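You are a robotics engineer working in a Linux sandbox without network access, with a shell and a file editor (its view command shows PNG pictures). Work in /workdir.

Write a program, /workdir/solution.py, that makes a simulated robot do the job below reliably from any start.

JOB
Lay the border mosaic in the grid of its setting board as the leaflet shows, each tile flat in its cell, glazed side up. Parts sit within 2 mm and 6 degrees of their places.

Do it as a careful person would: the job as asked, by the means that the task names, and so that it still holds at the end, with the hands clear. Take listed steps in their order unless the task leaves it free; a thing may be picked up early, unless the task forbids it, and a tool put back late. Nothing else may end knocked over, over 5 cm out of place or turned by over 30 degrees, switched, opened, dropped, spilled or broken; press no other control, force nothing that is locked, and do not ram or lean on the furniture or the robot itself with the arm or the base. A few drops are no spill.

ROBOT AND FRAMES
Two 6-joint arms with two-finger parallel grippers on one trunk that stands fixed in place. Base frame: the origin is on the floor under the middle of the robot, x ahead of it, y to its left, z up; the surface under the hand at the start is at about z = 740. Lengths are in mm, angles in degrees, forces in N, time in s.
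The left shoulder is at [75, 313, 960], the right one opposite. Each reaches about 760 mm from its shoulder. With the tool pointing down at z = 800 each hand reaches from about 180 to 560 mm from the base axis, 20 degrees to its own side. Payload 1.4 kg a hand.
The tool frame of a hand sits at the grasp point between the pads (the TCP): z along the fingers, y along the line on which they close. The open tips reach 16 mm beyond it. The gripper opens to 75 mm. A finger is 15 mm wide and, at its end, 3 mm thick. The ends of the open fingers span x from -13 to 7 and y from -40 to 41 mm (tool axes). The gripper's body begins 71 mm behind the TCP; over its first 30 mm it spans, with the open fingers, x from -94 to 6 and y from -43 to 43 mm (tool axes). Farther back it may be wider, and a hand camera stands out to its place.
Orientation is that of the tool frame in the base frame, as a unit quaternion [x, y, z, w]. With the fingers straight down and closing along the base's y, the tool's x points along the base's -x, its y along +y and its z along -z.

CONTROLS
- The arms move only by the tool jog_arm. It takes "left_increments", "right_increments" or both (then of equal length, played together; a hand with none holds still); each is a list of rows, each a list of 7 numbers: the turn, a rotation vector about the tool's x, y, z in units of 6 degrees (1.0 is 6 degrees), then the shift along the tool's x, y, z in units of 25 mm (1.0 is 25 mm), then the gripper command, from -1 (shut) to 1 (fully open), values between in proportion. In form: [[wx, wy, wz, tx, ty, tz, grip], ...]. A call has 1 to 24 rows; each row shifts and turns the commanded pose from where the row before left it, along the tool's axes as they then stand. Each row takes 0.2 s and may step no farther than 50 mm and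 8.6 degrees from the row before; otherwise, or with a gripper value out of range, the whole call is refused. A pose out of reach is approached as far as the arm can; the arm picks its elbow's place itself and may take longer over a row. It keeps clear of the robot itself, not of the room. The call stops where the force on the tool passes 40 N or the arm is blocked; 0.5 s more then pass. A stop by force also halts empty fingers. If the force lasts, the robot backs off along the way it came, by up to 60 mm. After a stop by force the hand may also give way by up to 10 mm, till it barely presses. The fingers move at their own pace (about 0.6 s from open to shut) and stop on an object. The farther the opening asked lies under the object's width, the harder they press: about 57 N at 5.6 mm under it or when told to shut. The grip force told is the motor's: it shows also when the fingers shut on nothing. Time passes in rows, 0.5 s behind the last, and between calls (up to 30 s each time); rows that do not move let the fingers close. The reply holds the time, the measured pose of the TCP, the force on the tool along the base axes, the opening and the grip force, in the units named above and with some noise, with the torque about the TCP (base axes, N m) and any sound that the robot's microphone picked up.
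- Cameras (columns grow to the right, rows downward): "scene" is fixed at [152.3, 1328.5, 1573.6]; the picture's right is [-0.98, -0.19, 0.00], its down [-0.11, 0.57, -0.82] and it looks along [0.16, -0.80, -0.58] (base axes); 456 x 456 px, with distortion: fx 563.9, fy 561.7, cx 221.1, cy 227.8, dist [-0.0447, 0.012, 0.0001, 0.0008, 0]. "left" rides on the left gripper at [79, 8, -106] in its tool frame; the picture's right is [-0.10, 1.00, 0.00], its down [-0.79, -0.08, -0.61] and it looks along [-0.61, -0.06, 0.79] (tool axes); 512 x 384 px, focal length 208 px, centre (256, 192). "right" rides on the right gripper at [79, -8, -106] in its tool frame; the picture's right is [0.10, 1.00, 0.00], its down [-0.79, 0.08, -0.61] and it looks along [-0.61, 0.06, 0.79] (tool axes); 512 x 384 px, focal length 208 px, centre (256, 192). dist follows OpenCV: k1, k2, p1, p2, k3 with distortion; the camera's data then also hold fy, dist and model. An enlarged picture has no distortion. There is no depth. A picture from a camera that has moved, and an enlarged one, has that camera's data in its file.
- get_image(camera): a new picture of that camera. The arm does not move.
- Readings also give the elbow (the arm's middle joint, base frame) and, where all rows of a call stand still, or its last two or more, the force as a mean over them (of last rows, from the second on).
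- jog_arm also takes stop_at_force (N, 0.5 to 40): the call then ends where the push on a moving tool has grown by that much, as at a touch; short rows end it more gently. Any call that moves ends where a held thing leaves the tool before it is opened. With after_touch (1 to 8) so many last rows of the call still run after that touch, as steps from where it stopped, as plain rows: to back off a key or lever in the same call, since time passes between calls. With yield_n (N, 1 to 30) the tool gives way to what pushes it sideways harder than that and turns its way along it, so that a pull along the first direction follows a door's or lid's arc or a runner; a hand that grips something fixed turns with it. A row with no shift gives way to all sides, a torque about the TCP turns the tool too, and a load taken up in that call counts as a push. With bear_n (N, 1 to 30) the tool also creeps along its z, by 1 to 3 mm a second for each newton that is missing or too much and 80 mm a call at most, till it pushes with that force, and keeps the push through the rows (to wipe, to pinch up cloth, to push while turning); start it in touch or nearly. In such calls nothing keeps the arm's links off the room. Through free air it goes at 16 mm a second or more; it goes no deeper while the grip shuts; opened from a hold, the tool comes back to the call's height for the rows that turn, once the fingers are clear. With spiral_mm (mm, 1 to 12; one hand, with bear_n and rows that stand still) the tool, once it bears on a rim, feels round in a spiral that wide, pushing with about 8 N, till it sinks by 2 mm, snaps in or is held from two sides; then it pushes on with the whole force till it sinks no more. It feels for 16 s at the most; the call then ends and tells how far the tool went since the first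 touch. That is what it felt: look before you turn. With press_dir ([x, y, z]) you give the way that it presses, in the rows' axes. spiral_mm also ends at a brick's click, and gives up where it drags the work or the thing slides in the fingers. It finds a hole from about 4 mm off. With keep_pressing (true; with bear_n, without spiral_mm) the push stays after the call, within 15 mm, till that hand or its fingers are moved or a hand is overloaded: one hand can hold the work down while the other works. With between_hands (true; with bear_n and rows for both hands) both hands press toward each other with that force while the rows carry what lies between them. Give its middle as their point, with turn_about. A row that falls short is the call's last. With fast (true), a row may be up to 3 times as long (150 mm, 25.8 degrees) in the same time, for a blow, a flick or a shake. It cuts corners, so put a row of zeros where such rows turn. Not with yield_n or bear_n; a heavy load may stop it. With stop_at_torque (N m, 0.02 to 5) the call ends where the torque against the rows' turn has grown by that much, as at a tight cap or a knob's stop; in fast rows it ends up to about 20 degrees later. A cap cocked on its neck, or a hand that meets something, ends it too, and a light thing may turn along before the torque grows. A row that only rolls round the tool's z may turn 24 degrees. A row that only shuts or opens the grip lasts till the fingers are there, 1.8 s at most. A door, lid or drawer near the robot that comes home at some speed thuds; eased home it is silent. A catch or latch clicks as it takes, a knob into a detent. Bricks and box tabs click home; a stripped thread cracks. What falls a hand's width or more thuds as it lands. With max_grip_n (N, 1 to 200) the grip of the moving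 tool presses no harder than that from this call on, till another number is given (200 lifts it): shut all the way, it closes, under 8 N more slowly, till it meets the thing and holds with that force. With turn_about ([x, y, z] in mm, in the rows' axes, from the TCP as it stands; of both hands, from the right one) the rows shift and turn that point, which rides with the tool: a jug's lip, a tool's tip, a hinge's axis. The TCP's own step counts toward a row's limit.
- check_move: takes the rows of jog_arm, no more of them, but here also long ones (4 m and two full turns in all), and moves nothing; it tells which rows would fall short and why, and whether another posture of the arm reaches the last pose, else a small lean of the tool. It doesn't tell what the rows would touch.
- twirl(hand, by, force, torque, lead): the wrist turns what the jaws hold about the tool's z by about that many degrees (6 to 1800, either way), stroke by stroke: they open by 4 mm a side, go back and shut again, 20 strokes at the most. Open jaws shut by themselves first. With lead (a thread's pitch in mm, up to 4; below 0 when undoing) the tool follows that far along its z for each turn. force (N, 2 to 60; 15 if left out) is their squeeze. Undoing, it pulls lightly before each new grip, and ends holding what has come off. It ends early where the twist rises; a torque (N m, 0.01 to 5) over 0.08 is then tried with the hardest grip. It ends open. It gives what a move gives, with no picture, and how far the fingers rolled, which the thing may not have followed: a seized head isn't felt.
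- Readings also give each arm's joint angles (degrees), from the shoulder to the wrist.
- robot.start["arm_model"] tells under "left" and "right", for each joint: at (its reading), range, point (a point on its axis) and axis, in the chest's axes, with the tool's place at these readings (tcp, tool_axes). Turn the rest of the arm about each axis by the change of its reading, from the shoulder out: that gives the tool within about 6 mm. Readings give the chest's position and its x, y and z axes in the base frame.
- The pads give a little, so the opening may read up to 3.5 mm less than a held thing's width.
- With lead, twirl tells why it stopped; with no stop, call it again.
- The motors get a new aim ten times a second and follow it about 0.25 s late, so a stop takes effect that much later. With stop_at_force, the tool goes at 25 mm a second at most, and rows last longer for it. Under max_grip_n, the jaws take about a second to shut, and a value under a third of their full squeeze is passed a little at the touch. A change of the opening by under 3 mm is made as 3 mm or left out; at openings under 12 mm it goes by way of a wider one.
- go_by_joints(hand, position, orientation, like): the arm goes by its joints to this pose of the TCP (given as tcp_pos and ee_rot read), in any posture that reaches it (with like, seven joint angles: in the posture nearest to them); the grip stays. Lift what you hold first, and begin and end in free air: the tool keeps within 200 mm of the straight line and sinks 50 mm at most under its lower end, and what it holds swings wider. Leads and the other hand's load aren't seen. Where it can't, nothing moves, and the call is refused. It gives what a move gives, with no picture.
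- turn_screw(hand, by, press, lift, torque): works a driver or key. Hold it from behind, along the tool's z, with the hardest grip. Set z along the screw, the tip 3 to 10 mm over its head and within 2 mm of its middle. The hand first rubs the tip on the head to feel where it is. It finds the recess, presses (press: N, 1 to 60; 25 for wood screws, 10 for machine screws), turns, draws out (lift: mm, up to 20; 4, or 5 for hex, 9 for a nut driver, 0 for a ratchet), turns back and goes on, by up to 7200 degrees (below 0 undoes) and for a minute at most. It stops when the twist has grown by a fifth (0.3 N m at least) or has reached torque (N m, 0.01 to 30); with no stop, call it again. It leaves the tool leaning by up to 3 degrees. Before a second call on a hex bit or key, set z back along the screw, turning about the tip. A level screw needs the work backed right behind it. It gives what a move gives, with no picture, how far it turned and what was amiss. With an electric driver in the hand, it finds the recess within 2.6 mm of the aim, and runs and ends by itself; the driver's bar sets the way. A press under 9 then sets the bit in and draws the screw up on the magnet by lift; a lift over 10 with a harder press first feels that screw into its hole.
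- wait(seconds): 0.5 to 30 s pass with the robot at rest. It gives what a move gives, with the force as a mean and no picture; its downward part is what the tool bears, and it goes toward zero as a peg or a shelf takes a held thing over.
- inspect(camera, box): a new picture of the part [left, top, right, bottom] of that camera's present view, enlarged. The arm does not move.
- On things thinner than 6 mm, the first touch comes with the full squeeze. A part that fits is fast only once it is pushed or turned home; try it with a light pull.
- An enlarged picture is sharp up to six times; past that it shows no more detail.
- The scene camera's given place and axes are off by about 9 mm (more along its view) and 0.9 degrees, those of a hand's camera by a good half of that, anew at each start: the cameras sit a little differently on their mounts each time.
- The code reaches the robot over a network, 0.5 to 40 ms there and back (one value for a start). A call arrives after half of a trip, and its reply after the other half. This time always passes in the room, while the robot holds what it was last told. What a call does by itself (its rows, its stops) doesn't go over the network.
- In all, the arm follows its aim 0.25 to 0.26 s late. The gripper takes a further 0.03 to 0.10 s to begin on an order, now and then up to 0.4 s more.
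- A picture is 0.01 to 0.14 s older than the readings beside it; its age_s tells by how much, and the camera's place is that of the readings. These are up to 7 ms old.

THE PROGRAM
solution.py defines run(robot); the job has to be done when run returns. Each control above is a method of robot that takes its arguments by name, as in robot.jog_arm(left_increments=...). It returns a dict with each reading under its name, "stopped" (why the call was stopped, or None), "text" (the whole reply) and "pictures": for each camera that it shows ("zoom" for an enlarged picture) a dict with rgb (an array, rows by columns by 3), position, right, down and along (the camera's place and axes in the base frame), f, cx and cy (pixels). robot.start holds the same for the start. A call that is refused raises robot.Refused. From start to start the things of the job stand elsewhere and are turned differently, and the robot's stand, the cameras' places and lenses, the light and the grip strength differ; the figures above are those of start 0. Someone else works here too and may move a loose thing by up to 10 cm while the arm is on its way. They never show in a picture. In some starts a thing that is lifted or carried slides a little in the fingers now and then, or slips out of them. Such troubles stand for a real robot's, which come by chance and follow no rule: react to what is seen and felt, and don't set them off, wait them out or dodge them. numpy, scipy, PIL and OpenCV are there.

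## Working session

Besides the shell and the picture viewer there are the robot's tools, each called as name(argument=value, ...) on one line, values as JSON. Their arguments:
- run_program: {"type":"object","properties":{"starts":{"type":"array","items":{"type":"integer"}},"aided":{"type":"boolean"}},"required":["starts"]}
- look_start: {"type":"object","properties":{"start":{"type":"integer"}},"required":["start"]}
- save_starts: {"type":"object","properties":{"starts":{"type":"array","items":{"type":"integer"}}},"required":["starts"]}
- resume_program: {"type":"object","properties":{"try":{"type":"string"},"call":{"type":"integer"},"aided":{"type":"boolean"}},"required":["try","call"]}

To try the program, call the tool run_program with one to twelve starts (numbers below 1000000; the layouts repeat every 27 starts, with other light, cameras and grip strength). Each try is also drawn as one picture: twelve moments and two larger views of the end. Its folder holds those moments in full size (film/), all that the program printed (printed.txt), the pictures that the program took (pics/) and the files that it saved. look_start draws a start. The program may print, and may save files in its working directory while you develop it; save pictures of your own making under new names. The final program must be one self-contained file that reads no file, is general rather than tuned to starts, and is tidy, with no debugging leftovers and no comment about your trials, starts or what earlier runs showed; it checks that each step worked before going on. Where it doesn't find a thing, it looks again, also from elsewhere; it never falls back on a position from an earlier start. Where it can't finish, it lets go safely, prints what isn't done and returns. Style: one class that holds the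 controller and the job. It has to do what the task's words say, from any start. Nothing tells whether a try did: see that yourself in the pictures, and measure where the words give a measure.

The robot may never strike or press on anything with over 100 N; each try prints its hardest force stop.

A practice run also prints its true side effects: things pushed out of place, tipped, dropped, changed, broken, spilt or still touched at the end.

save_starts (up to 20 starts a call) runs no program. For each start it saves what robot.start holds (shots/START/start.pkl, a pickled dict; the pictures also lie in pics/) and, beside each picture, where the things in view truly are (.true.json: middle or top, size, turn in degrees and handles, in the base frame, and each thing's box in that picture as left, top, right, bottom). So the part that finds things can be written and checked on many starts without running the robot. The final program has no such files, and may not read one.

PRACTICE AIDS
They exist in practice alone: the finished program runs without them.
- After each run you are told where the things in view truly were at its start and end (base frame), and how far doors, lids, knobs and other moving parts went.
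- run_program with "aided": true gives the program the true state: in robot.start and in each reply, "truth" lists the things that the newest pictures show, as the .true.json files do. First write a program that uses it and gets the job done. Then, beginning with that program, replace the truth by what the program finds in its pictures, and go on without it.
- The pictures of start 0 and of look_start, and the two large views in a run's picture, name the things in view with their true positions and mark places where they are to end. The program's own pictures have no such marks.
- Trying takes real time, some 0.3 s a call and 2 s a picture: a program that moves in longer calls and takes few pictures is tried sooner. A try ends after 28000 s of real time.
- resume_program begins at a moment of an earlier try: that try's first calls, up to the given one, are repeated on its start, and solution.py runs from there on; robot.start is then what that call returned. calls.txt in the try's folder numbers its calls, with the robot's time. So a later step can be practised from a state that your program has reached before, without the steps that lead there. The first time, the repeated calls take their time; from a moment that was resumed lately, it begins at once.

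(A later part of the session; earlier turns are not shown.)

```bash
cd /workdir; sed -n 760,1106p src/d_ctrl.py
```

```text
        self.set_opening(arm, 0)
        self.move(arm, shift(z=6) @ tile.pose @ touch, stride=10)
        tile.pose = shift(*stroke) @ tile.pose
        if tile.range:
            tile.range = np.inf
        else:
            self.lose(tile)
        self.rub(arm, stroke, 6)

    # -------------------------------------------------------------------------------- laying

    def neighbours(self, cell):
        return [(other.kind, other.tile) for other in self.cells if other.tile is not None and other is not cell]

    def register(self, cell, tile):
        """A view round a cell, with the board's pose as it shows there; tile is its tile's pose in the room."""
        def visible(points, directions, tiles):
            clear = sample(view.blocked, project(view, apply(seen, points))) == 0
            for (kind, place), side in product(tiles + [(cell.kind, inv(self.board) @ tile)], (-0.8, 0.8)):
                clear &= ~hidden_by(kind, place, inv(seen)[:3, 3], points + side * np.cross(directions, [0, 0, 1]))
            return clear

        arm, laid = self.layer, self.neighbours(cell)
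        round_fingers = level(true_tool(arm), self.board[2, 3]) @ shift(25)
        view = self.snap(arm, apply(round_fingers, at_height(rectangle(130, 130), 0)))
        seen = inv(view.eye) @ self.board
        rings = [apply(place, kind.rings[3]) for kind, place in laid if kind.colour != "black"]
        rims = np.array(short_pieces([edge for ring in rings for edge in zip(ring, np.roll(ring, -1, 0))])[:2])
        rims = rims[:, visible(*rims, [(kind, place) for kind, place in laid if kind is PENCIL])]
        ribs = visible(RIB_POINTS + [0, 0, 1], RIB_DIRECTIONS, laid)
        fits = []
        for x, y in product((0, -4, 4), repeat=2):
            fits.append(fit_board(view, seen @ shift(x, y), [2, 2, 1.5, 0.35, 0.35, 0.5], (4, 3, 2, 1, 1), ribs,
                                  cell.pose[:3, 3], rims))
            if fits[-1] and fits[-1].share > 0.6:
                break
        fit = max(filter(None, fits), key=lambda fit: fit.matched, default=None)
        note("register", view=view, kind=cell.kind, tile=tile, board=self.board, ribs=fit and fit.pose, cell=cell.pose, visible=ribs, laid=[(k.name, t) for k, t in laid])  # debug
        if not fit or fit.matched < 15 or fit.share < 0.25:
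            raise Trouble("the ribs of the grid weren't seen")
        log("   ribs", fit.matched, float(fit.share), len(fits), to_vector(inv(seen @ cell.pose) @ fit.pose @ cell.pose))  # debug
        view.board = view.eye @ fit.pose
        return view

    def measure_load(self, arm, neighbours=()):
        """How the tile sits in the fingers, and whether it has slid; the pads leave it free to slide and to pitch."""
        def fit_within(prior, slide):
            spread = likely_errors(prior, np.eye(4), [slide, 0.4, slide, 1.0, 2 * slide, 0.8])
            return fit_tile([view], load.kind, prior, spread, 12, neighbours)

        load = arm.load
        view = self.close_up(arm, load.kind, true_tool(arm) @ load.pose, 6)
        view.eye = true_mount(arm)
        fit = fit_within(load.gripped, 0.8)
        for slide in (2, 5):
            wider = fit_within(fit.pose if fit.slid else load.pose, slide) if fit.score < 0.55 else fit
            if wider.score > fit.score + 0.06:
                fit, wider.slid = wider, True
        note("load", view=view, kind=load.kind, prior=load.pose, spread=None, fit=fit.pose, score=fit.score)  # debug
        log("   load", to_vector(fit.pose @ inv(load.pose) @ shift(*load.pose[:3, 3]))[:3] - load.pose[:3, 3], to_vector(fit.pose @ inv(load.pose))[3:], fit.score, "SLID" * fit.slid)  # debug
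        return fit

    def misalignment(self, way, board, height=None):
        """How far the held tile is beside its cell, and how far under the height from which it is let go."""
        arm, kind = self.layer, way.cell.kind
        tile = inv(board @ way.target) @ true_tool(arm) @ arm.load.pose
        centred = self.board @ way.target @ shift(z=tile[2, 3]) @ inv(level(tile, tile[2, 3])) @ tile
        fingers = self.clearance(apply(centred @ inv(arm.load.pose), way.grasp.loosened), 1.2, way.cell)
        lowest = apply(tile, kind.rings[0])[:, 2].min()
        rise = max(RIB_HEIGHT + 1.3 - lowest, 1.3 - fingers) if height is None else height - lowest
        return Record(tile=tile, aside=overhang(kind, tile), rise=rise)

    def line_up(self, way, board, tolerance, tries, height=None):
        """Nudges the held tile until it is level over its cell, and as low as ribs and neighbours allow."""
        arm = self.layer
        for attempt in range(tries):
            off = self.misalignment(way, board, height)
            if off.aside < tolerance and -1.5 < off.rise < 0.6 and slope(off.tile) * way.cell.kind.radius < 60:
                break
            tool, gain = true_tool(arm), 1.0 if abs(off.rise) > 2 else 0.65
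            goal = board @ way.target @ shift(z=off.tile[2, 3] + off.rise) @ inv(arm.load.pose)
            self.move(arm, tool @ from_vector(gain * to_vector(inv(tool) @ goal)), stride=5)
        log("      line up", attempt, to_vector(off.tile), float(off.aside), float(off.rise))  # debug

    def lower(self, way, recheck):
        """Brings the held tile into line just over its cell; on a recheck it must not have slid on the way."""
        arm, load, cell = self.layer, self.layer.load, way.cell
        board = self.register(cell, true_tool(arm) @ load.pose).board
        self.line_up(way, board, 0.9, 3, 16)
        for attempt in range(10):
            self.line_up(way, board, 0.4, 6)
            board = self.register(cell, true_tool(arm) @ load.pose).board
            if recheck and (self.ready(way, board, attempt) or attempt % 3 == 2):
                laid = [(kind, inv(true_tool(arm)) @ board @ place) for kind, place in self.neighbours(cell)]
                fit = self.measure_load(arm, laid)
                load.pose = fit.pose if fit.score > 0.35 else load.pose
                if fit.slid or fit.score < 0.35:
                    return False
            if self.ready(way, board, attempt):
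                log("   RELEASE", attempt, to_vector(self.misalignment(way, board).tile))  # debug
                return True
        return False

    def lay(self, tile, way):
        """Takes a tile to its cell and lets it go just over the ribs."""
        arm, cell = self.layer, way.cell
        self.pick(arm, tile, way.grasp)
        for recheck in (True, True, False):
            self.travel(arm, self.board @ way.target @ shift(z=20) @ inv(arm.load.pose))
            fit = self.measure_load(arm)
            if fit.score < 0.35 or slope(way.grasp.pose @ fit.pose) > 12:
                raise Trouble(f"the {cell.kind.name} sits askew in the fingers")
            arm.load.pose, arm.load.gripped = fit.pose, fit.pose if fit.slid else arm.load.gripped
            if self.lower(way, recheck):
                cell.tile, cell.handled = way.target, True
                return self.let_go(arm, way.grasp.width + 6)
        raise Trouble(f"the {cell.kind.name} couldn't be lined up with its cell")

    def ready(self, way, board, attempt):
        off = self.misalignment(way, board)
        return off.aside < 0.6 + 0.05 * attempt and -2 < off.rise < 1

    def view_cell(self, cell):
        """Enlarged pictures of a cell from two sides, with the camera's poses put right by the ribs."""
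        arm, views = self.layer, []
        point = apply(self.board @ cell.pose, [0, 0, 28])
        for turns in ((0, 45, -45, 90, -90, 180), (90, -90, 70, -70, 110, -110, 50, -50, 30, -30)):
            goal = self.posture_at(cell, point, turns)
            if goal is not None:
                arm.opening = FULL_OPENING
                self.travel(arm, goal)
                around = self.register(cell, self.board @ cell.tile)
                cell.board = around.board
                view = self.close_up(arm, cell.kind, cell.board @ cell.tile, 9)
                view.eye, around.eye = (self.board @ inv(cell.board) @ eye for eye in (view.eye, around.eye))
                view.masks, view.around = self.surfaces(view), around
                views.append(view)
        if not views:
            raise Trouble(f"the cell of a {cell.kind.name} can't be seen")
        return views

    def fit_at_cell(self, views, cell, shape, prior, spread):
        """Fits a tile near a cell, in the board's frame; its merit is less where it can't be or has another colour."""
        fit = fit_tile(views, shape, self.board @ prior, np.diag(spread), 20, self.known_tiles(cell),
                            self.board[2, 3] + RIB_HEIGHT)
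        foot = apply(fit.pose, at_height(round_about(inset(shape.outline, 3), 4), 0))
        buried = (self.floor(foot, 0, cell) - foot[:, 2]).max() - RIB_HEIGHT
        colour = max(colour_share(view, view.masks, shape, fit.pose) for view in views)
        merit = (fit.score + max(stripe_merit(view, view.masks, shape, fit.pose) for view in views)
                 - max(buried - 2.5, 0) / 10 - max(0.25 - colour, 0))
        return Record(kind=shape, pose=inv(self.board) @ fit.pose, merit=merit)

    def examine(self, cell, views):
        """Measures how the tile at a cell lies, and whether it is down in its cell."""
        def best_of(guesses):
            return max((self.fit_at_cell(views, cell, *guess) for guess in guesses), key=lambda fit: fit.merit)

        kind, target = cell.kind, nearest_turn(cell.kind, cell.pose, cell.tile)
        fit = best_of([(kind, target, TIGHT), (kind, target @ shift(z=1.5), LOOSE), (kind, cell.tile, WIDE_OPEN)]
                      + [(kind, target @ perch, LOOSE) for perch in perches(kind)]
                      + [(kind.shapes[1], target @ turn("z", angle), LOOSE) for angle in (0, 180) if kind is PENCIL])
        if fit.merit < 0.42 and cell.handled:
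            fit = best_of([(fit.kind, fit.pose, WIDE_OPEN)] + [(kind, cell.tile @ shift(*move), WIDE_OPEN) for move
                                                               in product(range(-10, 11, 5), range(-10, 11, 5), (3, 9))])
        note("examine", views=views, kind=kind, prior=cell.tile, fit=fit.pose, shape=fit.kind, cell=cell.pose, laid=[(k.name, t) for k, t in self.neighbours(cell)], board=self.board, colour=self.layer.table_colour)  # debug
        log("LAID" if cell.handled else "AGAIN", fit.kind.name, to_vector(inv(target) @ fit.pose), apply(fit.pose, fit.kind.foot)[:, 2], float(fit.merit))  # debug
        if fit.merit < (0.36 if cell.handled else 0.25):
            cell.tile = None
            self.lost.append((kind, apply(self.board, cell.pose[:3, 3])))
            raise Trouble(f"the {kind.name} isn't at its cell")
        if fit.kind is not kind:
            cell.tile = None
            self.tiles.append(Record(kind=fit.kind, pose=cell.board @ fit.pose, range=0))
            raise Trouble(f"the {kind.name} has fallen on its side")
        off, play = inv(target) @ fit.pose, 0.6 if cell.handled and not cell.rubs else 1.6
        cell.seated = apply(off, kind.foot)[:, 2].max() < play and overhang(kind, off) < 2.2
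        cell.tile = target @ shift(*0.8 * np.clip(off[:2, 3], -0.5, 0.5), -SETTLING) if cell.seated else fit.pose

    def looks_perched(self, cell, views):
        """Whether a tile that was down in its cell now seems rather to lie on a rib."""
        def fit(prior, spread):
            return fit_tile(views, cell.kind, self.board @ prior, np.diag(spread), 0, self.known_tiles(cell), crest)

        crest, down = self.board[2, 3] + RIB_HEIGHT, cell.tile @ shift(z=SETTLING)
        rivals = [fit(down @ perch, LOOSE) for perch in perches(cell.kind)]
        scores = [rival.score for rival in rivals if apply(rival.pose, cell.kind.foot)[:, 2].max() > crest - 2.4]
        return max(scores, default=0) > fit(cell.tile, TIGHT).score + 0.08

    def check_neighbours(self, cell, views):
        """The tiles beside one that has been handled are in doubt again if they seem to have been shoved."""
        for other in self.cells:
            if other.seated and other is not cell and other.kind is not PENCIL:
                if outside(cell.kind.outline, cell.pose, apply(other.tile, other.kind.rim)).min() < 6:
                    other.seated = not self.looks_perched(other, [view.around for view in views])
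                    if not other.seated: log("DOUBT", other.kind.name, other.tile[:2, 3])  # debug

    def seat(self, cell):
        """Rubs a tile that has come to rest on a rib towards its cell."""
        arm, foot = self.layer, cell.kind.foot
        errors = (apply(nearest_turn(cell.kind, cell.pose, cell.tile), foot) - apply(cell.tile, foot)) * [1, 1, 0]
        weights = norm(errors, axis=1) ** 4
        spot, error = 0.6 * weights @ foot / weights.sum(), weights @ errors / weights.sum()
        point = apply(cell.board @ cell.tile, spot + [0, 0, cell.kind.height])
        goal = self.posture_at(cell, point + [0, 0, 20], (0, 45, -45, 90, -90, 180))
        if goal is None:
            raise Trouble(f"the {cell.kind.name} can't be reached at its cell")
        arm.opening = 0
        self.travel(arm, shift(z=-16) @ goal)
        log("   SEAT", spot, error)  # debug
        cell.handled = True
        self.rub(arm, cell.board[:3, :3] @ unit(error) * min(norm(error) + 1, 12), 1.0)

    # -------------------------------------------------------------------------------- the whole

    def loose(self, kind):
        return [tile for tile in self.tiles if tile.kind.upright is kind]

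    def lacks(self, kind):
        return len(self.loose(kind)) < sum(cell.kind is kind and cell.tile is None for cell in self.cells)

    def failures(self, tile):
        return sum(norm(tile.pose[:3, 3] - place) < 20 for place in self.failed_picks)

    def choose_tile(self, kind, ways):
        """The loose tile of this kind that is easiest to lay, as a fresh look shows it; strays come first."""
        def effort(tile):
            way = self.best_way(tile.pose, tile, ways)
            distance = norm(tile.pose[:3, 3] - self.nearest_hand(tile.pose[:3, 3]).base)
            return (way.grasp.cost if way else 30) + distance / 200 + 10 * self.failures(tile) - 60 * (not tile.range)

        if not self.loose(kind):
            self.survey(lambda: self.loose(kind))
        if not self.loose(kind):
            self.lost += [(kind, apply(self.board, [x, 0, 0])) for x in (-80, 80)]
            raise Trouble(f"no {kind.name} was found")
        tile = min(self.loose(kind), key=effort)
        way, point = self.best_way(tile.pose, tile, ways), tile.pose[:3, 3]
        arm = self.layer if way else self.nearest_hand(point)
        yaw = heading(-(tile.pose @ way.grasp.pose)[:, 0] if way else point - arm.base)
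        if not tile.range or not self.look_from(arm, point, yaw, 120):
            return tile
        self.observe(self.snap(arm))
        near = [other for other in self.loose(kind) if norm(other.pose[:3, 3] - point) < 130]
        if not near:
            self.lose(tile)
            raise Trouble(f"the {kind.name} isn't where it was")
        return min(near, key=lambda other: norm(other.pose[:3, 3] - point))

    def fetch(self, kind):
        """Lays a tile of this kind, or else brings one nearer to where it can be laid from."""
        ways = self.ways_to_lay(kind)
        if not ways:
            raise Trouble(f"no free cell for a {kind.name} can be reached")
        tile = self.choose_tile(kind, ways)
        if self.failures(tile) % 3 == 2:
            return self.drag(tile)
        way = self.best_way(tile.pose, tile, ways)
        log("TILE", tile.kind.name, to_vector(tile.pose)[[0, 1, 2, 5]], way and (way.grasp.height, way.grasp.lean, round(way.grasp.width)))  # debug
        if way:
            return self.lay(tile, way)
        plan = self.plan_ferry(tile, ways) if tile.kind is kind else self.plan_roll(tile)
        if not plan:
            return self.drag(tile)
        arm, grasp, place = plan
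        log("FERRY", arm.side, grasp.lean, grasp.height, grasp.width, to_vector(place))  # debug
        self.pick(arm, tile, grasp)
        self.put_down(arm, place)

    def finish_cell(self, cell):
        """Sees whether a tile is down in its cell; if not, it is rubbed in or, failing that, laid anew."""
        self.turn_to(self.layer)
        views = self.view_cell(cell)
        self.examine(cell, views)
        if cell.handled:
            self.check_neighbours(cell, views)
        cell.handled = False
        if cell.seated:
            return
        cell.rubs += 1
        if cell.rubs % 4:
            return self.seat(cell)
        self.tiles.append(Record(kind=cell.kind, pose=cell.board @ cell.tile, range=0))
        cell.tile = None

    def advance(self, kind):
        """Does the next thing that brings the cells of this kind nearer to being done."""
        self.checked = {}
        self.put_back()
        trails = [i for i, (sought, _) in enumerate(self.lost) if self.lacks(sought)]
        unseated = [cell for cell in self.cells if cell.tile is not None and not cell.seated]
        if trails:
            self.search(*self.lost.pop(trails[-1]))
        elif unseated:
            self.finish_cell(min(unseated, key=lambda cell: not cell.handled))
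        else:
            self.fetch(kind)

    def put_back(self):
        for arm in self.arms:
            if arm.load:
                self.put_down(arm, arm.load.origin)

    def prepare(self):
        self.find_board()
        away = heading(self.board[:, 1] * np.sign(self.board[:2, 1] @ (self.board[:2, 3] - self.layer.base[:2])))
        self.map = shift(*self.board[:2, 3], self.table_z) @ turn("z", away) @ shift(*[-MAP_SIZE * MAP_STEP / 2] * 2)
        self.learn_arm(self.layer, 8)
        if not self.hands:
            raise Trouble(f"the {self.layer.side} hand's camera couldn't be calibrated")
        self.learn_arm(next(arm for arm in self.arms if arm is not self.layer), 4)
        log("calibrated", self.arms[0].errors, self.arms[1].errors, to_vector(self.board))  # debug
        for _ in range(2):
            self.survey(lambda: not any(self.lacks(kind) for kind in KINDS))
        log("survey", [len(self.loose(kind)) for kind in KINDS])  # debug
        note("map", bare=self.bare.copy(), relief=self.relief.copy(), map=self.map, board=self.board, tiles=[(t.kind.name, t.pose) for t in self.tiles], errors=[a.errors for a in self.arms])  # debug

    def lay_all(self):
        """Works through the leaflet's steps in their order, until every tile is seen to be down in its cell."""
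        rounds = Counter()
        while not all(cell.seated for cell in self.cells):
            kind = next(cell.kind for cell in self.cells if not cell.seated)
            rounds[kind.name] += 1
            if rounds[kind.name] > ROUNDS_FOR_A_STEP:
                raise Trouble(f"not every {kind.name} could be laid")
            with suppress(Trouble, self.robot.Refused):
                self.advance(kind)

    def look_over(self):
        """Examines every cell of the finished mosaic once more, and mends what has been shoved since."""
        for cell in self.cells:
            cell.seated = False
        self.lay_all()

    def run(self):
        try:
            self.prepare()
            self.lay_all()
            self.look_over()
            print("The mosaic is laid: every tile was seen to be down in its cell.")
        except (Trouble, self.robot.Refused) as trouble:
            missing = [cell.kind.name for cell in self.cells if not cell.seated]
            print(f"Not done, as {trouble}. Still to be laid: {', '.join(missing)}.")
        for arm in self.arms * 2:
            with suppress(Trouble, self.robot.Refused):
                self.put_back()
                self.park(arm)
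```

```bash
cd /workdir; cat dev/t45.py; cat dev/lib.py; cat dev/dbg.py; cat dev/full.py
```

```text
exec(open('/workdir/dev/lib.py').read())
def log(*a):
    global OUT
    if a[0] in('LAID','AGAIN'): OUT=a
def cases(name):
    R=Run(name);regs=[]
    for x in R.get('register','examine'):
        if x['tag']=='register':
            if x['ribs'] is not None: regs.append(x)
            continue
        def build(x=x,regs=regs[-len(x['views']):]):
            m=setter(R,dict(board=x['board'],map=shift(),relief=np.zeros((MAP_SIZE,MAP_SIZE)),cells=[None]*20,tiles=[],colours=[x['colour']]*2))
            for k,t in x['laid']:
                c=min([c for c in m.cells if c.kind is K[k]],key=lambda c:norm(c.pose[:3,3]-t[:3,3]));c.tile=t;c.seated=abs(t[2,3]+.8)<1e-6
            cell=min(m.cells,key=lambda c:norm(c.pose-x['cell']));cell.tile=x['prior'];cell.handled=abs(x['prior'][2,3]+.8)>1e-6;cell.board=m.board
            views=[R.view(d) for d in x['views']]
            for v,g in zip(views,regs):
                v.masks=m.surfaces(v);v.around=R.view(g);v.around.eye=m.board@inv(g['ribs'])
            return m,cell,views
        yield x,build
def short(kind,off): z=apply(off,kind.foot)[:,2];return 'z %5.1f..%5.1f over %4.1f'%(z.min(),z.max(),overhang(kind,off))
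if __name__=='__main__':
  for x,build in cases(sys.argv[1]):
    if not int(sys.argv[2])<=x['n']<=int(sys.argv[3]): continue
    m,cell,views=build();tgt=nearest_turn(cell.kind,cell.pose,x['fit']);info=[]
    tiles=[(c.kind,m.board@c.tile) for c in m.cells if c.seated and c.kind is not PENCIL];others=[(c.kind,m.board@c.tile) for c in m.cells if c.tile is not None and not(c.seated and c.kind is not PENCIL)]
    frame=m.board@cell.pose@shift(z=10)
    for v in views:
        f=fit_mosaic(v.around,frame,tiles,others,m.board[2,3]+RIB_HEIGHT);D=frame@inv(f.pose);v.eye=D@v.eye
        info.append('%s %.2f %d'%(to_vector(inv(frame)@f.pose)[:3].round(1),f.score,f.count))
    h=cell.handled
    try: m.examine(cell,views)
    except Trouble as e: pass
    print(x['n'],'H' if h else 'A',cell.kind.name[:6],'| old',short(cell.kind,inv(tgt)@x['fit']),'| new',short(cell.kind,from_vector(OUT[2])),'%.2f'%OUT[4],*info,flush=True)
import glob,pickle,json,time,sys
for f in sorted(glob.glob('/workdir/src/[a-c]_*.py')): exec(compile(open(f).read(),f,'exec'))
np.set_printoptions(precision=2,suppress=True,linewidth=200)
def mkview(c): return Record(rgb=c['rgb'].astype(np.float32),f=c['f'],centre=np.array([c['cx'],c['cy']]),read=camera_pose(c))
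from PIL import Image
class Run:
    def __init__(s,name):
        s.dir=glob.glob(f'/workdir/runs/{name}')[0];d=pickle.load(open(s.dir+'/notes.pkl','rb'));s.start=d['start'];s.notes=d['notes']
        fs=sorted([f for f in glob.glob(s.dir+'/pics/*.png') if not f.split('/')[-1].startswith('000')],key=lambda f:int(f.split('/')[-1].split('_')[0]))
        s.file=dict(zip([x['n'] for x in s.notes if x['tag']=='call' and x['name'] in('get_image','inspect')],fs))
        s.arms={k:make_arm(s.start,k) for k in('left','right')}
    def get(s,*tags): return [x for x in s.notes if x['tag'] in tags]
    def view(s,x):
        d=x['view'] if 'view' in x else x
        v=Record(**d,rgb=np.array(Image.open(s.file[d['n']]).convert('RGB')).astype(np.float32),arm=s.arms[d['side']]);v.arm.errors=v.errors;v.blocked=gripper_mask(v,.5 if v.f>210 else 2);return v
def bright(rgb,k=1):
    im=(255*(np.clip(rgb,0,255)/255)**.7).astype(np.uint8)
    return im if k==1 else cv2.resize(im,None,fx=k,fy=k,interpolation=cv2.INTER_CUBIC if k>1 else cv2.INTER_AREA)
def grid(ims,cols,out='/workdir/pics/z.png'):
    h=max(i.shape[0] for i in ims);w=max(i.shape[1] for i in ims);W=np.zeros((h*((len(ims)+cols-1)//cols),w*cols,3),np.uint8)
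    for k,i in enumerate(ims): W[k//cols*h:k//cols*h+i.shape[0],k%cols*w:k%cols*w+i.shape[1]]=i
    Image.fromarray(W).save(out)
def label(im,t,y=14): cv2.putText(im,str(t),(3,y),0,.5,(255,255,0),1,cv2.LINE_AA);return im
def draw_tile(im,v,kind,seen,k=1,col=(255,0,0)):
    P,D,H=tile_edges(kind,v,seen)
    for p,d,h in zip(P,D,H):
        a,b=(project(v,apply(seen,[p-d*h*.5,p+d*h*.5]))*k-.5)*16
        cv2.line(im,tuple(int(x) for x in a),tuple(int(x) for x in b),col,1,cv2.LINE_AA,4)
    return im
PAL=dict(table=(0,110,0),board=(120,100,100),rib=(255,100,0),white=(255,255,255),yellow=(255,255,0),blue=(0,80,255),grey=(0,255,255),black=(0,0,0))
def paint(m):
    im=np.full(m['table'].shape+(3,),(255,0,255),np.uint8)
    for k in m: im[m[k]]=PAL.get(k,(150,75,0))
    return im
K={s.name:s for k in KINDS for s in k.shapes}
_view=Run.view
def _v(s,x):
    d=x['view'] if 'view' in x else x
    if len(d['errors'])==12: d['errors']=np.r_[d['errors'],0,0]
    v=_view(s,x);v.blocked=v.blocked|silhouette(v,TRUNK_POINTS);return v
Run.view=_v
def log(*a): pass
def note(*a,**k): pass
exec(compile(open('/workdir/src/d_ctrl.py').read(),'d_ctrl','exec'))
def setter(R,x):
    m=MosaicSetter(Record(start=R.start));m.arms=[R.arms['left'],R.arms['right']];m.hands=m.arms[:];m.layer=m.arms[0]
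    m.board,m.map,m.relief=x['board'],x['map'],x['relief'].astype(float)
    for c,t in zip(m.cells,x["cells"]): c.tile=t;c.seated=t is not None and t[2,3]<0
    m.tiles=[Record(kind=K[k],pose=p,range=300) for k,p in x['tiles']]
    for a,c in zip(m.arms,x['colours']): a.table_colour=c
    return m
import io,zlib
class _U(pickle.Unpickler):
    def find_class(s,mod,name): return super().find_class(mod,name)
    def persistent_load(s,p): return K[p[1]] if p[0]=='shape' else GRASPS[p[1]][p[2]]
def state(R,n):
    d=pickle.load(open(R.dir+'/notes.pkl','rb'));m=MosaicSetter(Record(start=R.start));m.__dict__.update(_U(io.BytesIO(zlib.decompress(d['states'][n]))).load());return m

import pickle, time, builtins
np.set_printoptions(precision=2,suppress=True,linewidth=200)
NOTES=[];TRUTH={}
class Spy:
    def __init__(s,r): s.r=r;s.start=r.start;s.Refused=r.Refused;s.n=0;s.t=0;s.last=None;s.truth=r.start.get('truth')
    def __getattr__(s,name):
        def f(**k):
            s.n+=1;r=getattr(s.r,name)(**k);s.t=r.get('time_s',s.t);s.last=r
            if r.get('truth'): s.truth=r['truth']
            if r.get('stopped') or 'short by' in r.get('text','') or 'sound' in r.get('text','').lower(): log('  !',name,r.get('stopped'),r['text'][-250:].replace('\n',' | '))
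            NOTES.append(dict(tag='call',n=s.n,name=name,args=k,reply={a:b for a,b in r.items() if a!='pictures'}))
            return r
        return f
SPY=None;LINES=[]
def log(*a):
    LINES.append(f'{SPY.n:4d} {SPY.t:6.1f} '+' '.join(f'{x:.2f}' if isinstance(x,float) else str(x) for x in a))
def _pack(b):
    if isinstance(b,Record) and hasattr(b,'rgb'): return dict(n=b.n,side=b.arm.side,f=b.f,centre=b.centre,read=b.read,width=b.width,errors=b.arm.errors.copy(),eye=b.eye)
    if isinstance(b,Record) and hasattr(b,'rings'): return b.name
    if isinstance(b,list): return [_pack(x) for x in b]
    return b
def note(tag,**k): NOTES.append(dict(tag=tag,n=SPY.n,**{a:_pack(b) for a,b in k.items()}))
_snap=MosaicSetter.snap
def snap(self,*a,**k):
    v=_snap(self,*a,**k);v.n=SPY.n;return v
MosaicSetter.snap=snap
def run(robot):
    global SPY
    SPY=Spy(robot);t=time.time();c=time.process_time()
    try: main(SPY)
    except Exception:
        import traceback;log(traceback.format_exc());print(traceback.format_exc()[-600:])
    finally:
        st={a:b for a,b in SPY.start.items() if a!='pictures'};st['pictures']={a:{k:v for k,v in b.items() if k!='rgb'} for a,b in SPY.start['pictures'].items()}
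        pickle.dump(dict(start=st,notes=NOTES,states=STATES),open('notes.pkl','wb'));open('log.txt','w').write('\n'.join(LINES)+'\n')
        print('calls',SPY.n,'sim',SPY.t,'real',round(time.time()-t),'cpu',round(time.process_time()-c))
def STATE(m): return dict(board=m.board.copy(),map=m.map,relief=m.relief.astype(np.float16),cells=[c.tile for c in m.cells],tiles=[(t.kind.name,t.pose) for t in m.tiles],colours=[getattr(a,'table_colour',None) for a in m.arms])
_advance=MosaicSetter.advance
import io,zlib
_IDS={id(s):('shape',s.name) for k in KINDS for s in k.shapes};_IDS.update({id(g):('grasp',n,i) for n,G in GRASPS.items() for i,g in enumerate(G)})
class _P(pickle.Pickler):
    def persistent_id(s,o): return _IDS.get(id(o))
class _U(pickle.Unpickler):
    def persistent_load(s,p): return next(x for k in KINDS for x in k.shapes if x.name==p[1]) if p[0]=='shape' else GRASPS[p[1]][p[2]]
STATES={}
def dump(m):
    b=io.BytesIO();_P(b).dump({k:v for k,v in m.__dict__.items() if k not in('robot','board_views')});STATES[SPY.n]=zlib.compress(b.getvalue())
def restore(robot,run,n):
    d=pickle.load(open(f'/workdir/runs/{run}/notes.pkl','rb'));st=d['start']
    for p in st['pictures'].values(): p['rgb']=np.zeros((384,512,3),np.uint8)
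    robot.start=st;robot.n=n;m=MosaicSetter(robot);m.__dict__.update(_U(io.BytesIO(zlib.decompress(d['states'][n]))).load());m.prepare=lambda:None;return m
def advance(self,kind):
    if 'prepare' in self.__dict__: del self.prepare
    dump(self);log('-- advance',kind.name)
    try: _advance(self,kind)
    except (Trouble,self.robot.Refused) as e:
        log('TROUBLE',type(e).__name__,e);raise
    finally: open('log.txt','w').write('\n'.join(LINES)+'\n')
MosaicSetter.advance=advance
def truth_near(p):
    if not SPY.truth: return None
    T=SPY.truth['things'] if isinstance(SPY.truth,dict) else SPY.truth
    t=min(T,key=lambda t:norm(np.array(t['centre'][:2])-p[:2]));return (t['name'],t['centre'],t['yaw'],t['tilt'],t['foot_top_z'])
_take_in=MosaicSetter.take_in
def take_in(self,tile,eye):
    log('   truth',truth_near(tile.pose[:3,3]));_take_in(self,tile,eye)
MosaicSetter.take_in=take_in
def full(robot,m=None):
    m=m or MosaicSetter(robot)
    try: m.run()
    finally:
        txt='\n'.join(LINES)
        print({k:txt.count(k) for k in ('TILE','FERRY','DRAG','RELEASE','SEAT','TROUBLE','slipped','SEARCH','DOUBT')})
def is_start(robot,x,y): return norm(np.array(robot.start['left_tcp_pos'][:2])-[x,y])<2
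def quick(robot):
    m=MosaicSetter(robot);m.find_board()
    away = heading(m.board[:, 1] * np.sign(m.board[:2, 1] @ (m.board[:2, 3] - m.layer.base[:2])))
    m.map = shift(*m.board[:2, 3], m.table_z) @ turn("z", away) @ shift(*[-MAP_SIZE * MAP_STEP / 2] * 2)
    m.learn_arm(m.layer,8);m.survey(lambda:False);return m
def with_drops(chance,seed,limit=1e9):
    rng=np.random.default_rng(seed);_travel=MosaicSetter.travel;last=[False]
    def travel(self,arm,goal,*a):
        if SPY.n>limit: raise SystemError('limit')
        if arm.load and not last[0] and arm.load.kind is arm.load.kind.upright and rng.random()<chance(arm.load.kind):
            steps=steps_through(arm,self.route(arm,goal),30,8.4);k=int(len(steps)*(1-rng.random()**2*.8))
            self.jog(arm,steps[:max(k-2,1)]);kind=arm.load.kind
            arm.opening=min(arm.width+8,75);SPY.jog_arm(**rows_for(arm,steps[max(k-2,1):k+1]));arm.opening=0
            r=SPY.jog_arm(**rows_for(arm,[np.eye(4)]));last[0]=True
            log('DROP',kind.name,tip_of(true_tool(arm,read_pose(r,arm.side))),'in board',apply(inv(self.board),tip_of(true_tool(arm,read_pose(r,arm.side)))))
            self.take_readings(arm,r)
        if arm.load: last[0]=False
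        _travel(self,arm,goal,*a)
    MosaicSetter.travel=travel
def main(robot):
    with_drops(lambda kind:0,0,3000);full(robot)
```

```bash
cd /workdir; grep -v "line up\|ribs \|rub to\|load\|check_move\|touch\|hypo\|match\|locate\|-- adv\|gripped" runs/025_start12/log.txt | cut -c1-170 | tail -75; nproc; free -g
```

```text
1655 1786.1 LAID pencil [ 1.94 -0.11 -0.19  0.27  0.16 -0.13] [-0.03 -0.4  -0.35  0.03] 0.59
1660 1806.1 TILE pencil [586.23 -97.27 738.15  86.63] None
1660 1806.1 FERRY right 40 3.50 12.00 [350.61  -5.11 739.43   0.     0.    86.63]
1690 1849.1 TILE pencil [350.61  -5.11 739.43  86.63] (6.5, 0, 12)
1775 1914.7    RELEASE 5 [-0.27  0.17  5.28 -0.03  0.15  0.16]
1785 1924.9 LAID pencil [-0.06 -0.61 -1.15 -0.41  0.25  0.21] [-0.81 -1.4  -1.49 -0.9 ] 0.60
1785 1924.9 DOUBT wide bar [13.9  -0.08]
1785 1924.9 DOUBT narrow bar [-9.7  -0.11]
1785 1924.9 DOUBT narrow bar [131.1   0.4]
1793 1943.1 AGAIN wide bar [ 0.24 -0.05 -0.   -0.37  1.83  0.1 ] [ 0.59 -0.18 -0.59  0.17] 0.58
1801 1951.3 AGAIN narrow bar [-0.05 -0.52 -0.34 -0.36 -0.39  0.11] [-0.19 -0.08 -0.49 -0.59] 0.58
1809 1959.9 AGAIN narrow bar [-1.05  1.31  1.55 -0.1  -2.78  0.22] [1.22 2.   1.88 1.1 ] 0.53
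1810 1963.1    SEAT [0.34 3.35 0.  ] [-1.07  1.31  0.  ]
1822 1976.4 LAID narrow bar [-0.3  -0.02  0.27  0.99 -3.74  0.16] [-0.8   0.24  1.34  0.3 ] 0.59
1826 1985.7 TILE pencil [685.55 129.93 738.15 121.28] None
1826 1985.7 DRAG left 35.00 [-75.  129.9   0. ]
1843 2015.8 TILE pencil [585.91 268.8  738.15 121.28] (6.5, 10, 12)
1886 2052.8    RELEASE 2 [-0.27 -0.09  6.83  0.09  1.07  0.  ]
1897 2065.3 LAID pencil [-0.14 -0.66 -0.1   0.85 -0.12  0.1 ] [-0.33 -0.04  0.14 -0.16] 0.64
1897 2065.3 DOUBT narrow bar [112.9   -0.09]
1905 2082.1 AGAIN narrow bar [ 0.47  0.18  0.6  -1.49 -0.38  0.96] [ 1.39  1.49 -0.18 -0.28] 0.53
1913 2091.1 AGAIN lozenge [-0.4   0.53 -0.43 -0.16  0.11 -0.25] [-0.47 -0.52 -0.39 -0.34] 0.55
1922 2101.2 AGAIN lozenge [-0.03 -0.16 -0.63 -0.01  0.23  0.14] [-0.71 -0.63 -0.54 -0.62] 0.58
1931 2110.7 AGAIN white corner [ 0.11  0.21 -1.2   0.32 -0.6   0.07] [-1.09 -1.49 -1.14 -0.97] 0.57
1939 2119.1 AGAIN white corner [-0.13  0.4  -0.14  0.04  0.58 -0.07] [-0.13  0.07 -0.27 -0.25] 0.55
1947 2128.4 AGAIN white corner [-0.63 -1.2  -0.1  -0.73  1.23  0.4 ] [-0.34  0.52 -0.21 -0.59] 0.59
1955 2137.3 AGAIN white corner [-2.24  1.13  1.7  -0.49 -0.53 -0.27] [1.55 1.61 1.92 1.66] 0.60
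1956 2139.8    SEAT [-0.19  0.37  0.  ] [-2.24  1.13  0.  ]
1970 2157.5 LAID white corner [-0.51 -0.71 -1.69 -0.42  0.47 -0.43] [-1.83 -1.43 -1.7  -1.92] 0.56
1978 2166.4 AGAIN yellow corner [ 0.06 -0.12 -1.14 -0.7   0.57  0.03] [-0.93 -1.05 -1.42 -1.09] 0.55
1986 2174.6 AGAIN yellow corner [-0.76  1.57 -0.59 -0.29  0.08 -0.08] [-0.5  -0.51 -0.67 -0.62] 0.61
1996 2186.1 AGAIN yellow corner [-0.68  0.37 -0.81 -0.43  2.07  0.35] [-0.7  -1.12 -1.35 -0.14] 0.56
2005 2195.1 AGAIN yellow corner [-0.32  0.03  0.19 -0.31 -1.96  0.44] [ 0.3   0.7   0.53 -0.62] 0.60
2013 2203.4 AGAIN wide bar [ 1.32 -0.99  0.86 -0.73 -5.3   0.19] [ 0.16  2.37  1.56 -0.66] 0.53
2014 2205.7    SEAT [-1.2  -3.22  0.  ] [-1.34  0.99  0.  ]
2029 2224.6 LAID wide bar [ 0.66  0.23 -0.94 -0.2  -4.81 -0.04] [-1.84  0.18 -0.05 -2.06] 0.50
2037 2233.9 AGAIN wide bar [-0.3   0.66 -1.1  -0.05 -0.05 -0.14] [-1.08 -1.06 -1.11 -1.13] 0.63
2045 2241.4 AGAIN narrow bar [ 0.28 -0.08 -0.91  0.01 -4.72  0.01] [-1.57 -0.26 -0.25 -1.56] 0.62
2053 2249.8 AGAIN narrow bar [ 0.23 -0.23 -0.86 -0.25 -4.2  -0.06] [-1.31 -0.14 -0.41 -1.58] 0.65
2062 2260.8 AGAIN narrow bar [-1.06  0.81 -0.62 -0.33  5.06  0.51] [ 0.26 -1.15 -1.5  -0.08] 0.60
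2071 2271.0 AGAIN narrow bar [ 0.19 -0.67  0.56 -1.74  3.58  0.4 ] [ 2.03  1.03 -0.9   0.1 ] 0.65
2079 2279.9 AGAIN pencil [-0.05  0.44 -0.95  0.32 -0.02 -0.23] [-1.   -0.96 -0.89 -0.93] 0.59
2087 2295.2 AGAIN pencil [ 2.29  3.48 -1.37 18.81 -0.34 -0.18] [-3.68 -2.94  0.93  0.19] 0.51
2088 2304.9    SEAT [-9.   -0.88  0.  ] [-2.29 -3.62  0.  ]
2103 2326.4 LAID pencil [ 0.55  3.41 -1.36 19.02 -0.54 -0.06] [-3.94 -2.69  1.22 -0.03] 0.50
2103 2326.4 DOUBT wide bar [13.26  0.4 ]
2104 2338.8    SEAT [-8.26 -1.28  0.  ] [-0.55 -3.57  0.  ]
2120 2361.1 LAID pencil [ 2.42  3.47 -1.54 18.84 -0.69 -0.15] [-4.26 -2.69  1.19 -0.39] 0.47
2128 2379.6 AGAIN wide bar [ 0.55  0.04 -0.15 -0.49 -0.53  0.1 ] [ 0.02  0.24 -0.31 -0.53] 0.55
2138 2390.1 AGAIN pencil [ 0.02 -0.55 -1.21 -0.54  0.24  0.12] [-0.86 -1.44 -1.55 -0.98] 0.63
2147 2405.7 AGAIN pencil [-2.08 -0.01 -1.04  0.86 -0.48  0.04] [-1.71 -0.55 -0.37 -1.53] 0.68
2147 2405.7 TILE narrow bar [474.38  23.27 761.4   90.95] None
2147 2405.7 DRAG left 0.00 [ -75.  -129.9    0. ]
2161 2439.2 SEARCH narrow bar [ 398.16 -110.14  738.15] narrow bar on its side [ 468.35   20.22  764.15 -179.83] 0.76
2164 2443.1 FOUND narrow bar [467.93  24.37 766.45] 90.19 0.82 1.44
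2164 2443.1    truth ('narrow bar tile', [458.0, 18.0, 767.0], 90.0, 0, [762.0, 773.0])
2173 2454.9 LAID narrow bar [-1.17  0.16 -1.07  0.03  4.06  0.03] [-0.52 -1.65 -1.61 -0.48] 0.59
2173 2454.9 TILE pencil [514.62 221.86 758.45 -88.68] None
2173 2454.9 DRAG left 20.00 [106.25  28.47   0.  ]
2186 2483.8 SEARCH pencil [619.23 249.93 738.15] pencil [535.78 226.28 760.15  90.96] 0.71
2189 2489.0 FOUND pencil [535.48 225.9  759.42] 89.99 2.01 1.33
2189 2489.0    truth ('pencil tile', [520.0, 221.0, 769.0], 90.0, 0, [762.0, 776.0])
2189 2489.0 TILE pencil [535.48 225.9  759.42  89.99] (6.5, 0, 12)
2390 2656.7    RELEASE 2 [-0.45  0.26  6.19  0.35  0.16 -0.07]
2401 2668.4 LAID pencil [ 2.42  0.69 -0.55  0.26 -0.42  0.17] [-1.07 -0.07 -0.02 -1.02] 0.60
2401 2668.4 DOUBT narrow bar [-9.32 -0.19]
2402 2680.8    SEAT [ 3.51 -0.1   0.  ] [-2.42 -0.71  0.  ]
2415 2697.1 LAID pencil [ 2.38  0.03 -0.46  0.48 -0.28  0.03] [-0.85 -0.18 -0.08 -0.75] 0.59
2416 2710.6    SEAT [-0.03 -0.02  0.  ] [-2.38 -0.03  0.  ]
2420 2718.6   ! jog_arm stopped in row 3 (left hand): the held thing left the tool; the commanded pose is now the measured one low a turn about the tool's z of: [220.0, -
2421 2720.7 TROUBLE Trouble the left hand was stopped: stopped in row 3 (left hand): the held thing left the tool; the commanded pose is now the measured one
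2430 2729.2 LAID pencil [ 3.04  0.16 -0.24  0.28 -0.23  0.17] [-0.55  0.01  0.07 -0.49] 0.60
2431 2742.7    SEAT [ 0.52 -0.08  0.  ] [-3.04 -0.16  0.  ]
2446 2761.6 LAID pencil [-0.18 -0.11 -0.44  0.24 -0.34  0.03] [-0.88 -0.06 -0.01 -0.83] 0.58
2454 2781.8 AGAIN narrow bar [-0.23 -0.17 -1.49 -0.24  0.6   0.04] [-1.27 -1.44 -1.71 -1.54] 0.55
2
               total        used        free      shared  buff/cache   available
Mem:               3           0           3           0           0           3
Swap:              0           0           0
```

```bash
cd /workdir; cat /tmp/q.py; python /tmp/q.py 025_start12 186 214 right | cut -c1-200; python /tmp/q.py 025_start12 186 214 left | cut -c1-200; awk '$1>=170 && $1<=260' runs/025_start12/log.txt | cut -c1-200
```

```text
exec(open('/workdir/dev/lib.py').read())
R=Run(sys.argv[1]);a,b=int(sys.argv[2]),int(sys.argv[3]);side=sys.argv[4];arm=R.arms[side];arm.errors=R.get('map')[0]['errors'][side=='right']
for x in R.get('call'):
    r=x['reply']
    if a<=x['n']<=b and side+'_tcp_pos' in r:
        T=true_tool(arm,read_pose(r,side));rows=x['args'].get(side+'_increments')
        print(x['n'],x['name'],len(rows) if rows else '',np.sum(rows,0)[3:6]*25 if rows else '',tip_of(T),round(180-slope(T),1),r[side+'_contact_force'],r[side+'_width'],[k for k in x['args'] if 'incr' not in k])
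187 jog_arm   [ 281.11 -489.32  927.72] 0.7 [-0.3, 0.3, 0.6] 46.2 []
188 wait   [ 281.11 -489.22  927.72] 0.7 [0.4, -1.3, -0.8] 46.2 ['seconds']
189 wait   [ 281.11 -489.22  927.72] 0.7 [0.3, 0.1, 0.1] 46.2 ['seconds']
191 jog_arm   [ 281.11 -489.22  927.72] 0.7 [0.7, -0.7, -0.3] 46.2 []
192 wait   [ 281.11 -489.22  927.72] 0.7 [-0.1, -0.2, 0.0] 46.2 ['seconds']
193 wait   [ 281.11 -489.22  927.72] 0.7 [-0.2, 0.1, -0.3] 46.2 ['seconds']
196 jog_arm   [ 281.11 -489.22  927.72] 0.7 [-0.1, -0.8, -0.1] 46.2 []
197 jog_arm   [ 281.11 -489.22  927.72] 0.7 [1.3, 1.1, -0.4] 46.2 []
198 jog_arm   [ 281.11 -489.22  927.82] 0.7 [-0.3, -0.1, 0.8] 46.2 ['bear_n', 'press_dir', 'keep_pressing']
199 jog_arm   [ 281.11 -489.22  927.82] 0.7 [0.0, -0.3, -0.4] 46.2 ['bear_n', 'press_dir', 'keep_pressing']
200 jog_arm   [ 281.11 -489.22  927.82] 0.7 [0.6, -0.4, 0.0] 46.2 ['bear_n', 'press_dir', 'keep_pressing']
201 jog_arm   [ 281.11 -489.22  927.82] 0.7 [-0.3, -0.2, 0.4] 46.2 ['bear_n', 'press_dir', 'keep_pressing']
202 jog_arm   [ 281.11 -489.22  927.82] 0.7 [0.2, 0.4, 0.0] 46.2 ['bear_n', 'press_dir', 'keep_pressing']
203 jog_arm   [ 281.11 -489.22  927.82] 0.7 [0.5, 0.1, 0.0] 46.2 ['bear_n', 'press_dir', 'keep_pressing']
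204 jog_arm   [ 281.11 -489.22  927.82] 0.7 [0.4, -0.2, 0.1] 46.2 ['bear_n', 'press_dir', 'keep_pressing']
205 jog_arm   [ 281.11 -489.22  927.82] 0.7 [0.3, -0.6, 0.3] 46.2 []
206 jog_arm   [ 281.11 -489.22  927.82] 0.7 [0.4, 0.5, -0.5] 46.2 []
207 wait   [ 281.11 -489.22  927.82] 0.7 [0.3, 0.5, -0.3] 46.2 ['seconds']
208 wait   [ 281.11 -489.22  927.82] 0.7 [0.5, 0.2, -0.2] 46.2 ['seconds']
209 wait   [ 281.11 -489.22  927.82] 0.7 [-0.1, 0.2, -0.1] 46.2 ['seconds']
210 wait   [ 281.11 -489.22  927.82] 0.7 [0.3, 0.8, 1.0] 46.2 ['seconds']
212 jog_arm   [ 281.11 -489.22  927.82] 0.7 [0.7, -0.3, 0.3] 46.2 []
213 wait   [ 281.01 -489.22  927.82] 0.7 [1.1, 0.4, -0.9] 46.2 ['seconds']
214 wait   [ 281.01 -489.22  927.82] 0.7 [0.7, -0.3, 0.1] 46.2 ['seconds']
187 jog_arm 24 [ -3.38 299.26  49.94] [679.57 441.3  841.16] 29.1 [7.6, 0.9, 0.5] 75.0 []
188 wait   [679.37 441.2  839.96] 29.1 [8.0, 1.1, 0.3] 75.0 ['seconds']
189 wait   [679.37 441.3  839.96] 29.1 [7.5, 0.6, 0.7] 75.0 ['seconds']
191 jog_arm 17 [  7.21 -40.77 193.79] [770.3  468.04 786.98] 56.0 [2.7, 0.3, -0.3] 40.0 []
192 wait   [769.32 467.51 784.7 ] 55.8 [-0.7, 0.0, 0.5] 40.0 ['seconds']
193 wait   [769.31 467.54 784.56] 55.7 [-0.6, -0.5, 1.0] 40.0 ['seconds']
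196 jog_arm 1 [0. 0. 0.] [769.82 467.51 784.6 ] 55.8 [-0.9, -0.2, 0.5] 0.0 []
197 jog_arm 3 [  0.71 -24.45  13.85] [765.49 466.19 754.71] 54.9 [-8.7, -1.3, 3.0] 0.0 []
198 jog_arm 8 [0. 0. 0.] [771.18 466.79 750.98] 57.0 [-3.4, -0.1, 3.6] 0.0 ['bear_n', 'press_dir', 'keep_pressing']
199 jog_arm 8 [0. 0. 0.] [774.25 467.63 749.88] 58.7 [-7.9, -1.3, 7.3] 0.0 ['bear_n', 'press_dir', 'keep_pressing']
200 jog_arm 8 [0. 0. 0.] [775.58 468.55 748.02] 59.3 [-1.8, 0.2, 5.0] 0.0 ['bear_n', 'press_dir', 'keep_pressing']
201 jog_arm 8 [0. 0. 0.] [776.7  467.91 746.78] 60.3 [-6.7, -2.7, 6.9] 0.0 ['bear_n', 'press_dir', 'keep_pressing']
202 jog_arm 24 [ 62.8  -60.59 -94.03] [661.   501.21 744.93] 64.8 [4.6, 0.0, 6.6] 0.0 ['bear_n', 'press_dir', 'keep_pressing']
203 jog_arm 4 [  8.98 -11.29 -17.58] [638.49 505.87 744.75] 64.5 [4.0, -2.2, 6.9] 0.0 ['bear_n', 'press_dir', 'keep_pressing']
204 jog_arm 4 [ 2.87 -3.97 -7.2 ] [628.53 507.89 745.16] 64.5 [3.7, -0.9, 6.4] 0.0 ['bear_n', 'press_dir', 'keep_pressing']
205 jog_arm 3 [ 0.12 17.62 -9.59] [621.94 507.46 746.99] 60.9 [2.3, 1.1, 1.8] 0.0 []
206 jog_arm 23 [-150.63   -9.46 -189.25] [554.02 494.83 833.9 ] 12.6 [3.5, 1.4, -2.2] 75.0 []
207 wait   [556.3  495.97 837.37] 13.3 [3.7, 1.2, -2.7] 75.0 ['seconds']
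208 wait   [557.36 496.25 837.61] 13.7 [2.9, 0.9, -0.7] 75.0 ['seconds']
209 wait   [556.4 495.8 836.2] 13.3 [1.9, 1.0, -0.9] 75.0 ['seconds']
210 wait   [556.4 495.8 836.2] 13.3 [3.5, 1.5, -1.3] 75.0 ['seconds']
212 jog_arm 20 [110.93 -44.79  55.82] [510.99 501.08 760.1 ] 0.8 [1.3, 0.5, 0.7] 51.9 []
213 wait   [510.54 501.37 759.36] 0.7 [-0.7, 0.1, 1.7] 51.9 ['seconds']
214 wait   [510.54 501.37 759.36] 0.7 [-0.4, -0.2, 0.4] 51.9 ['seconds']
 170  217.0    ribs 221 0.98 1 [-0.98 -0.55  0.21 -0.1   0.05  0.1 ]
 172  218.6       line up 2 [ 0.27  0.01  5.88  0.18 -0.19  0.1 ] 0.25 -0.48
 175  220.7    ribs 238 1.00 1 [-1.38 -0.4   0.09 -0.01 -0.01  0.14]
 176  220.7    load [-0.02 -0.02  0.05] [ 0.13 -0.12 -0.04] 0.55 
 176  220.7    RELEASE 2 [-0.02 -0.12  5.85  0.11 -0.3   0.21]
 178  223.2 -- advance lozenge
 181  225.9    ribs 262 0.95 1 [ 0.51 -0.86  0.16 -0.05  0.07 -0.16]
 185  230.3    ribs 305 0.96 1 [-0.78 -0.7  -0.09 -0.1  -0.13  0.14]
 186  230.3 LAID lozenge [ 0.35  0.34 -0.7  -0.01 -0.09  0.62] [-0.67 -0.71 -0.74 -0.7 ] 0.60
 186  230.3 -- advance lozenge
 190  239.1 TILE lozenge [745.91 471.19 738.15 101.86] None
 190  239.1 DRAG left 55.00 [-144.89   38.82    0.  ]
 194  245.6    match [-1.5 -1.5] 0.85 0.60
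 195  245.6    locate [ 0.07  0.13  1.38 -0.08 -0.19  4.58] 0.48
 198  251.3    touch [771.18 466.79 750.98] [-3.4, -0.1, 3.6]
 199  253.4    touch [774.25 467.63 749.88] [-7.9, -1.3, 7.3]
 200  255.5    touch [775.58 468.55 748.02] [-1.8, 0.2, 5.0]
 201  257.7    touch [776.7  467.91 746.78] [-6.7, -2.7, 6.9]
 203  264.3    rub to [638.49 505.87 744.75] [4.0, -2.2, 6.9]
 204  265.7    rub to [628.53 507.89 745.16] [3.7, -0.9, 6.4]
 205  266.8 -- advance lozenge
 206  271.9   ! jog_arm None angles: [-40.2, 14.9, 0.0, 96.1, 73.1, 91.4, -1.1] | right_elbow: [127.0, -357.0, 1215.1] | left joints allow a turn about the tool's z of: [120.0, -120.0] | chest positio
 211  276.0 TILE lozenge [506.91 499.9  738.15  82.46] (3.5, 0, 36)
 215  283.1    match [-1.5 -4.5] 0.83 0.62
 218  285.4    match [0. 0.] 0.81 0.49
 219  285.4    locate [ 0.73  1.21 -1.77  0.29 -0.25  1.52] 0.54
 226  291.6    gripped 35.10 of 36.02 [ 0.52 -0.06 -0.22 -0.01 -0.17 -0.39]
 230  299.3    load [-1.54 -0.15 -1.04] [0.08 0.03 0.23] 0.54 
 231  299.3    ribs 297 1.00 1 [-0.39 -0.03  0.25  0.08 -0.02  0.04]
 233  301.5       line up 2 [-0.29 -0.21 15.93 -0.1  -0.19 -0.25] 0.47 0.15
 239  306.3       line up 5 [-0.06 -1.32  4.63 -0.1  -0.21  0.11] 0.84 0.75
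 241  307.4    ribs 277 1.00 1 [-0.4  -0.17  0.31  0.05 -0.06  0.08]
 247  312.1       line up 5 [-0.63 -0.8   4.84 -0.09  0.2  -0.17] 1.05 0.54
 249  313.2    ribs 275 1.00 1 [-0.72  0.14  0.8   0.12 -0.11  0.11]
 250  313.2    load [-0.01 -0.04 -0.01] [ 0.24 -0.07  0.08] 0.54 
 250  313.2    RELEASE 1 [-0.58  0.16  5.53 -0.12 -0.38 -0.03]
 252  315.8 -- advance lozenge
 255  317.9    ribs 301 0.96 1 [ 1.12 -0.52  0.4   0.13 -0.05 -0.16]
 259  322.8    ribs 264 0.93 1 [ 1.48 -1.05 -0.08 -0.21 -0.17 -0.11]
 260  322.8 LAID lozenge [ 0.25  0.23 -0.79  0.07  0.07  0.12] [-0.82 -0.76 -0.77 -0.83] 0.61
 260  322.8 -- advance white corner
```

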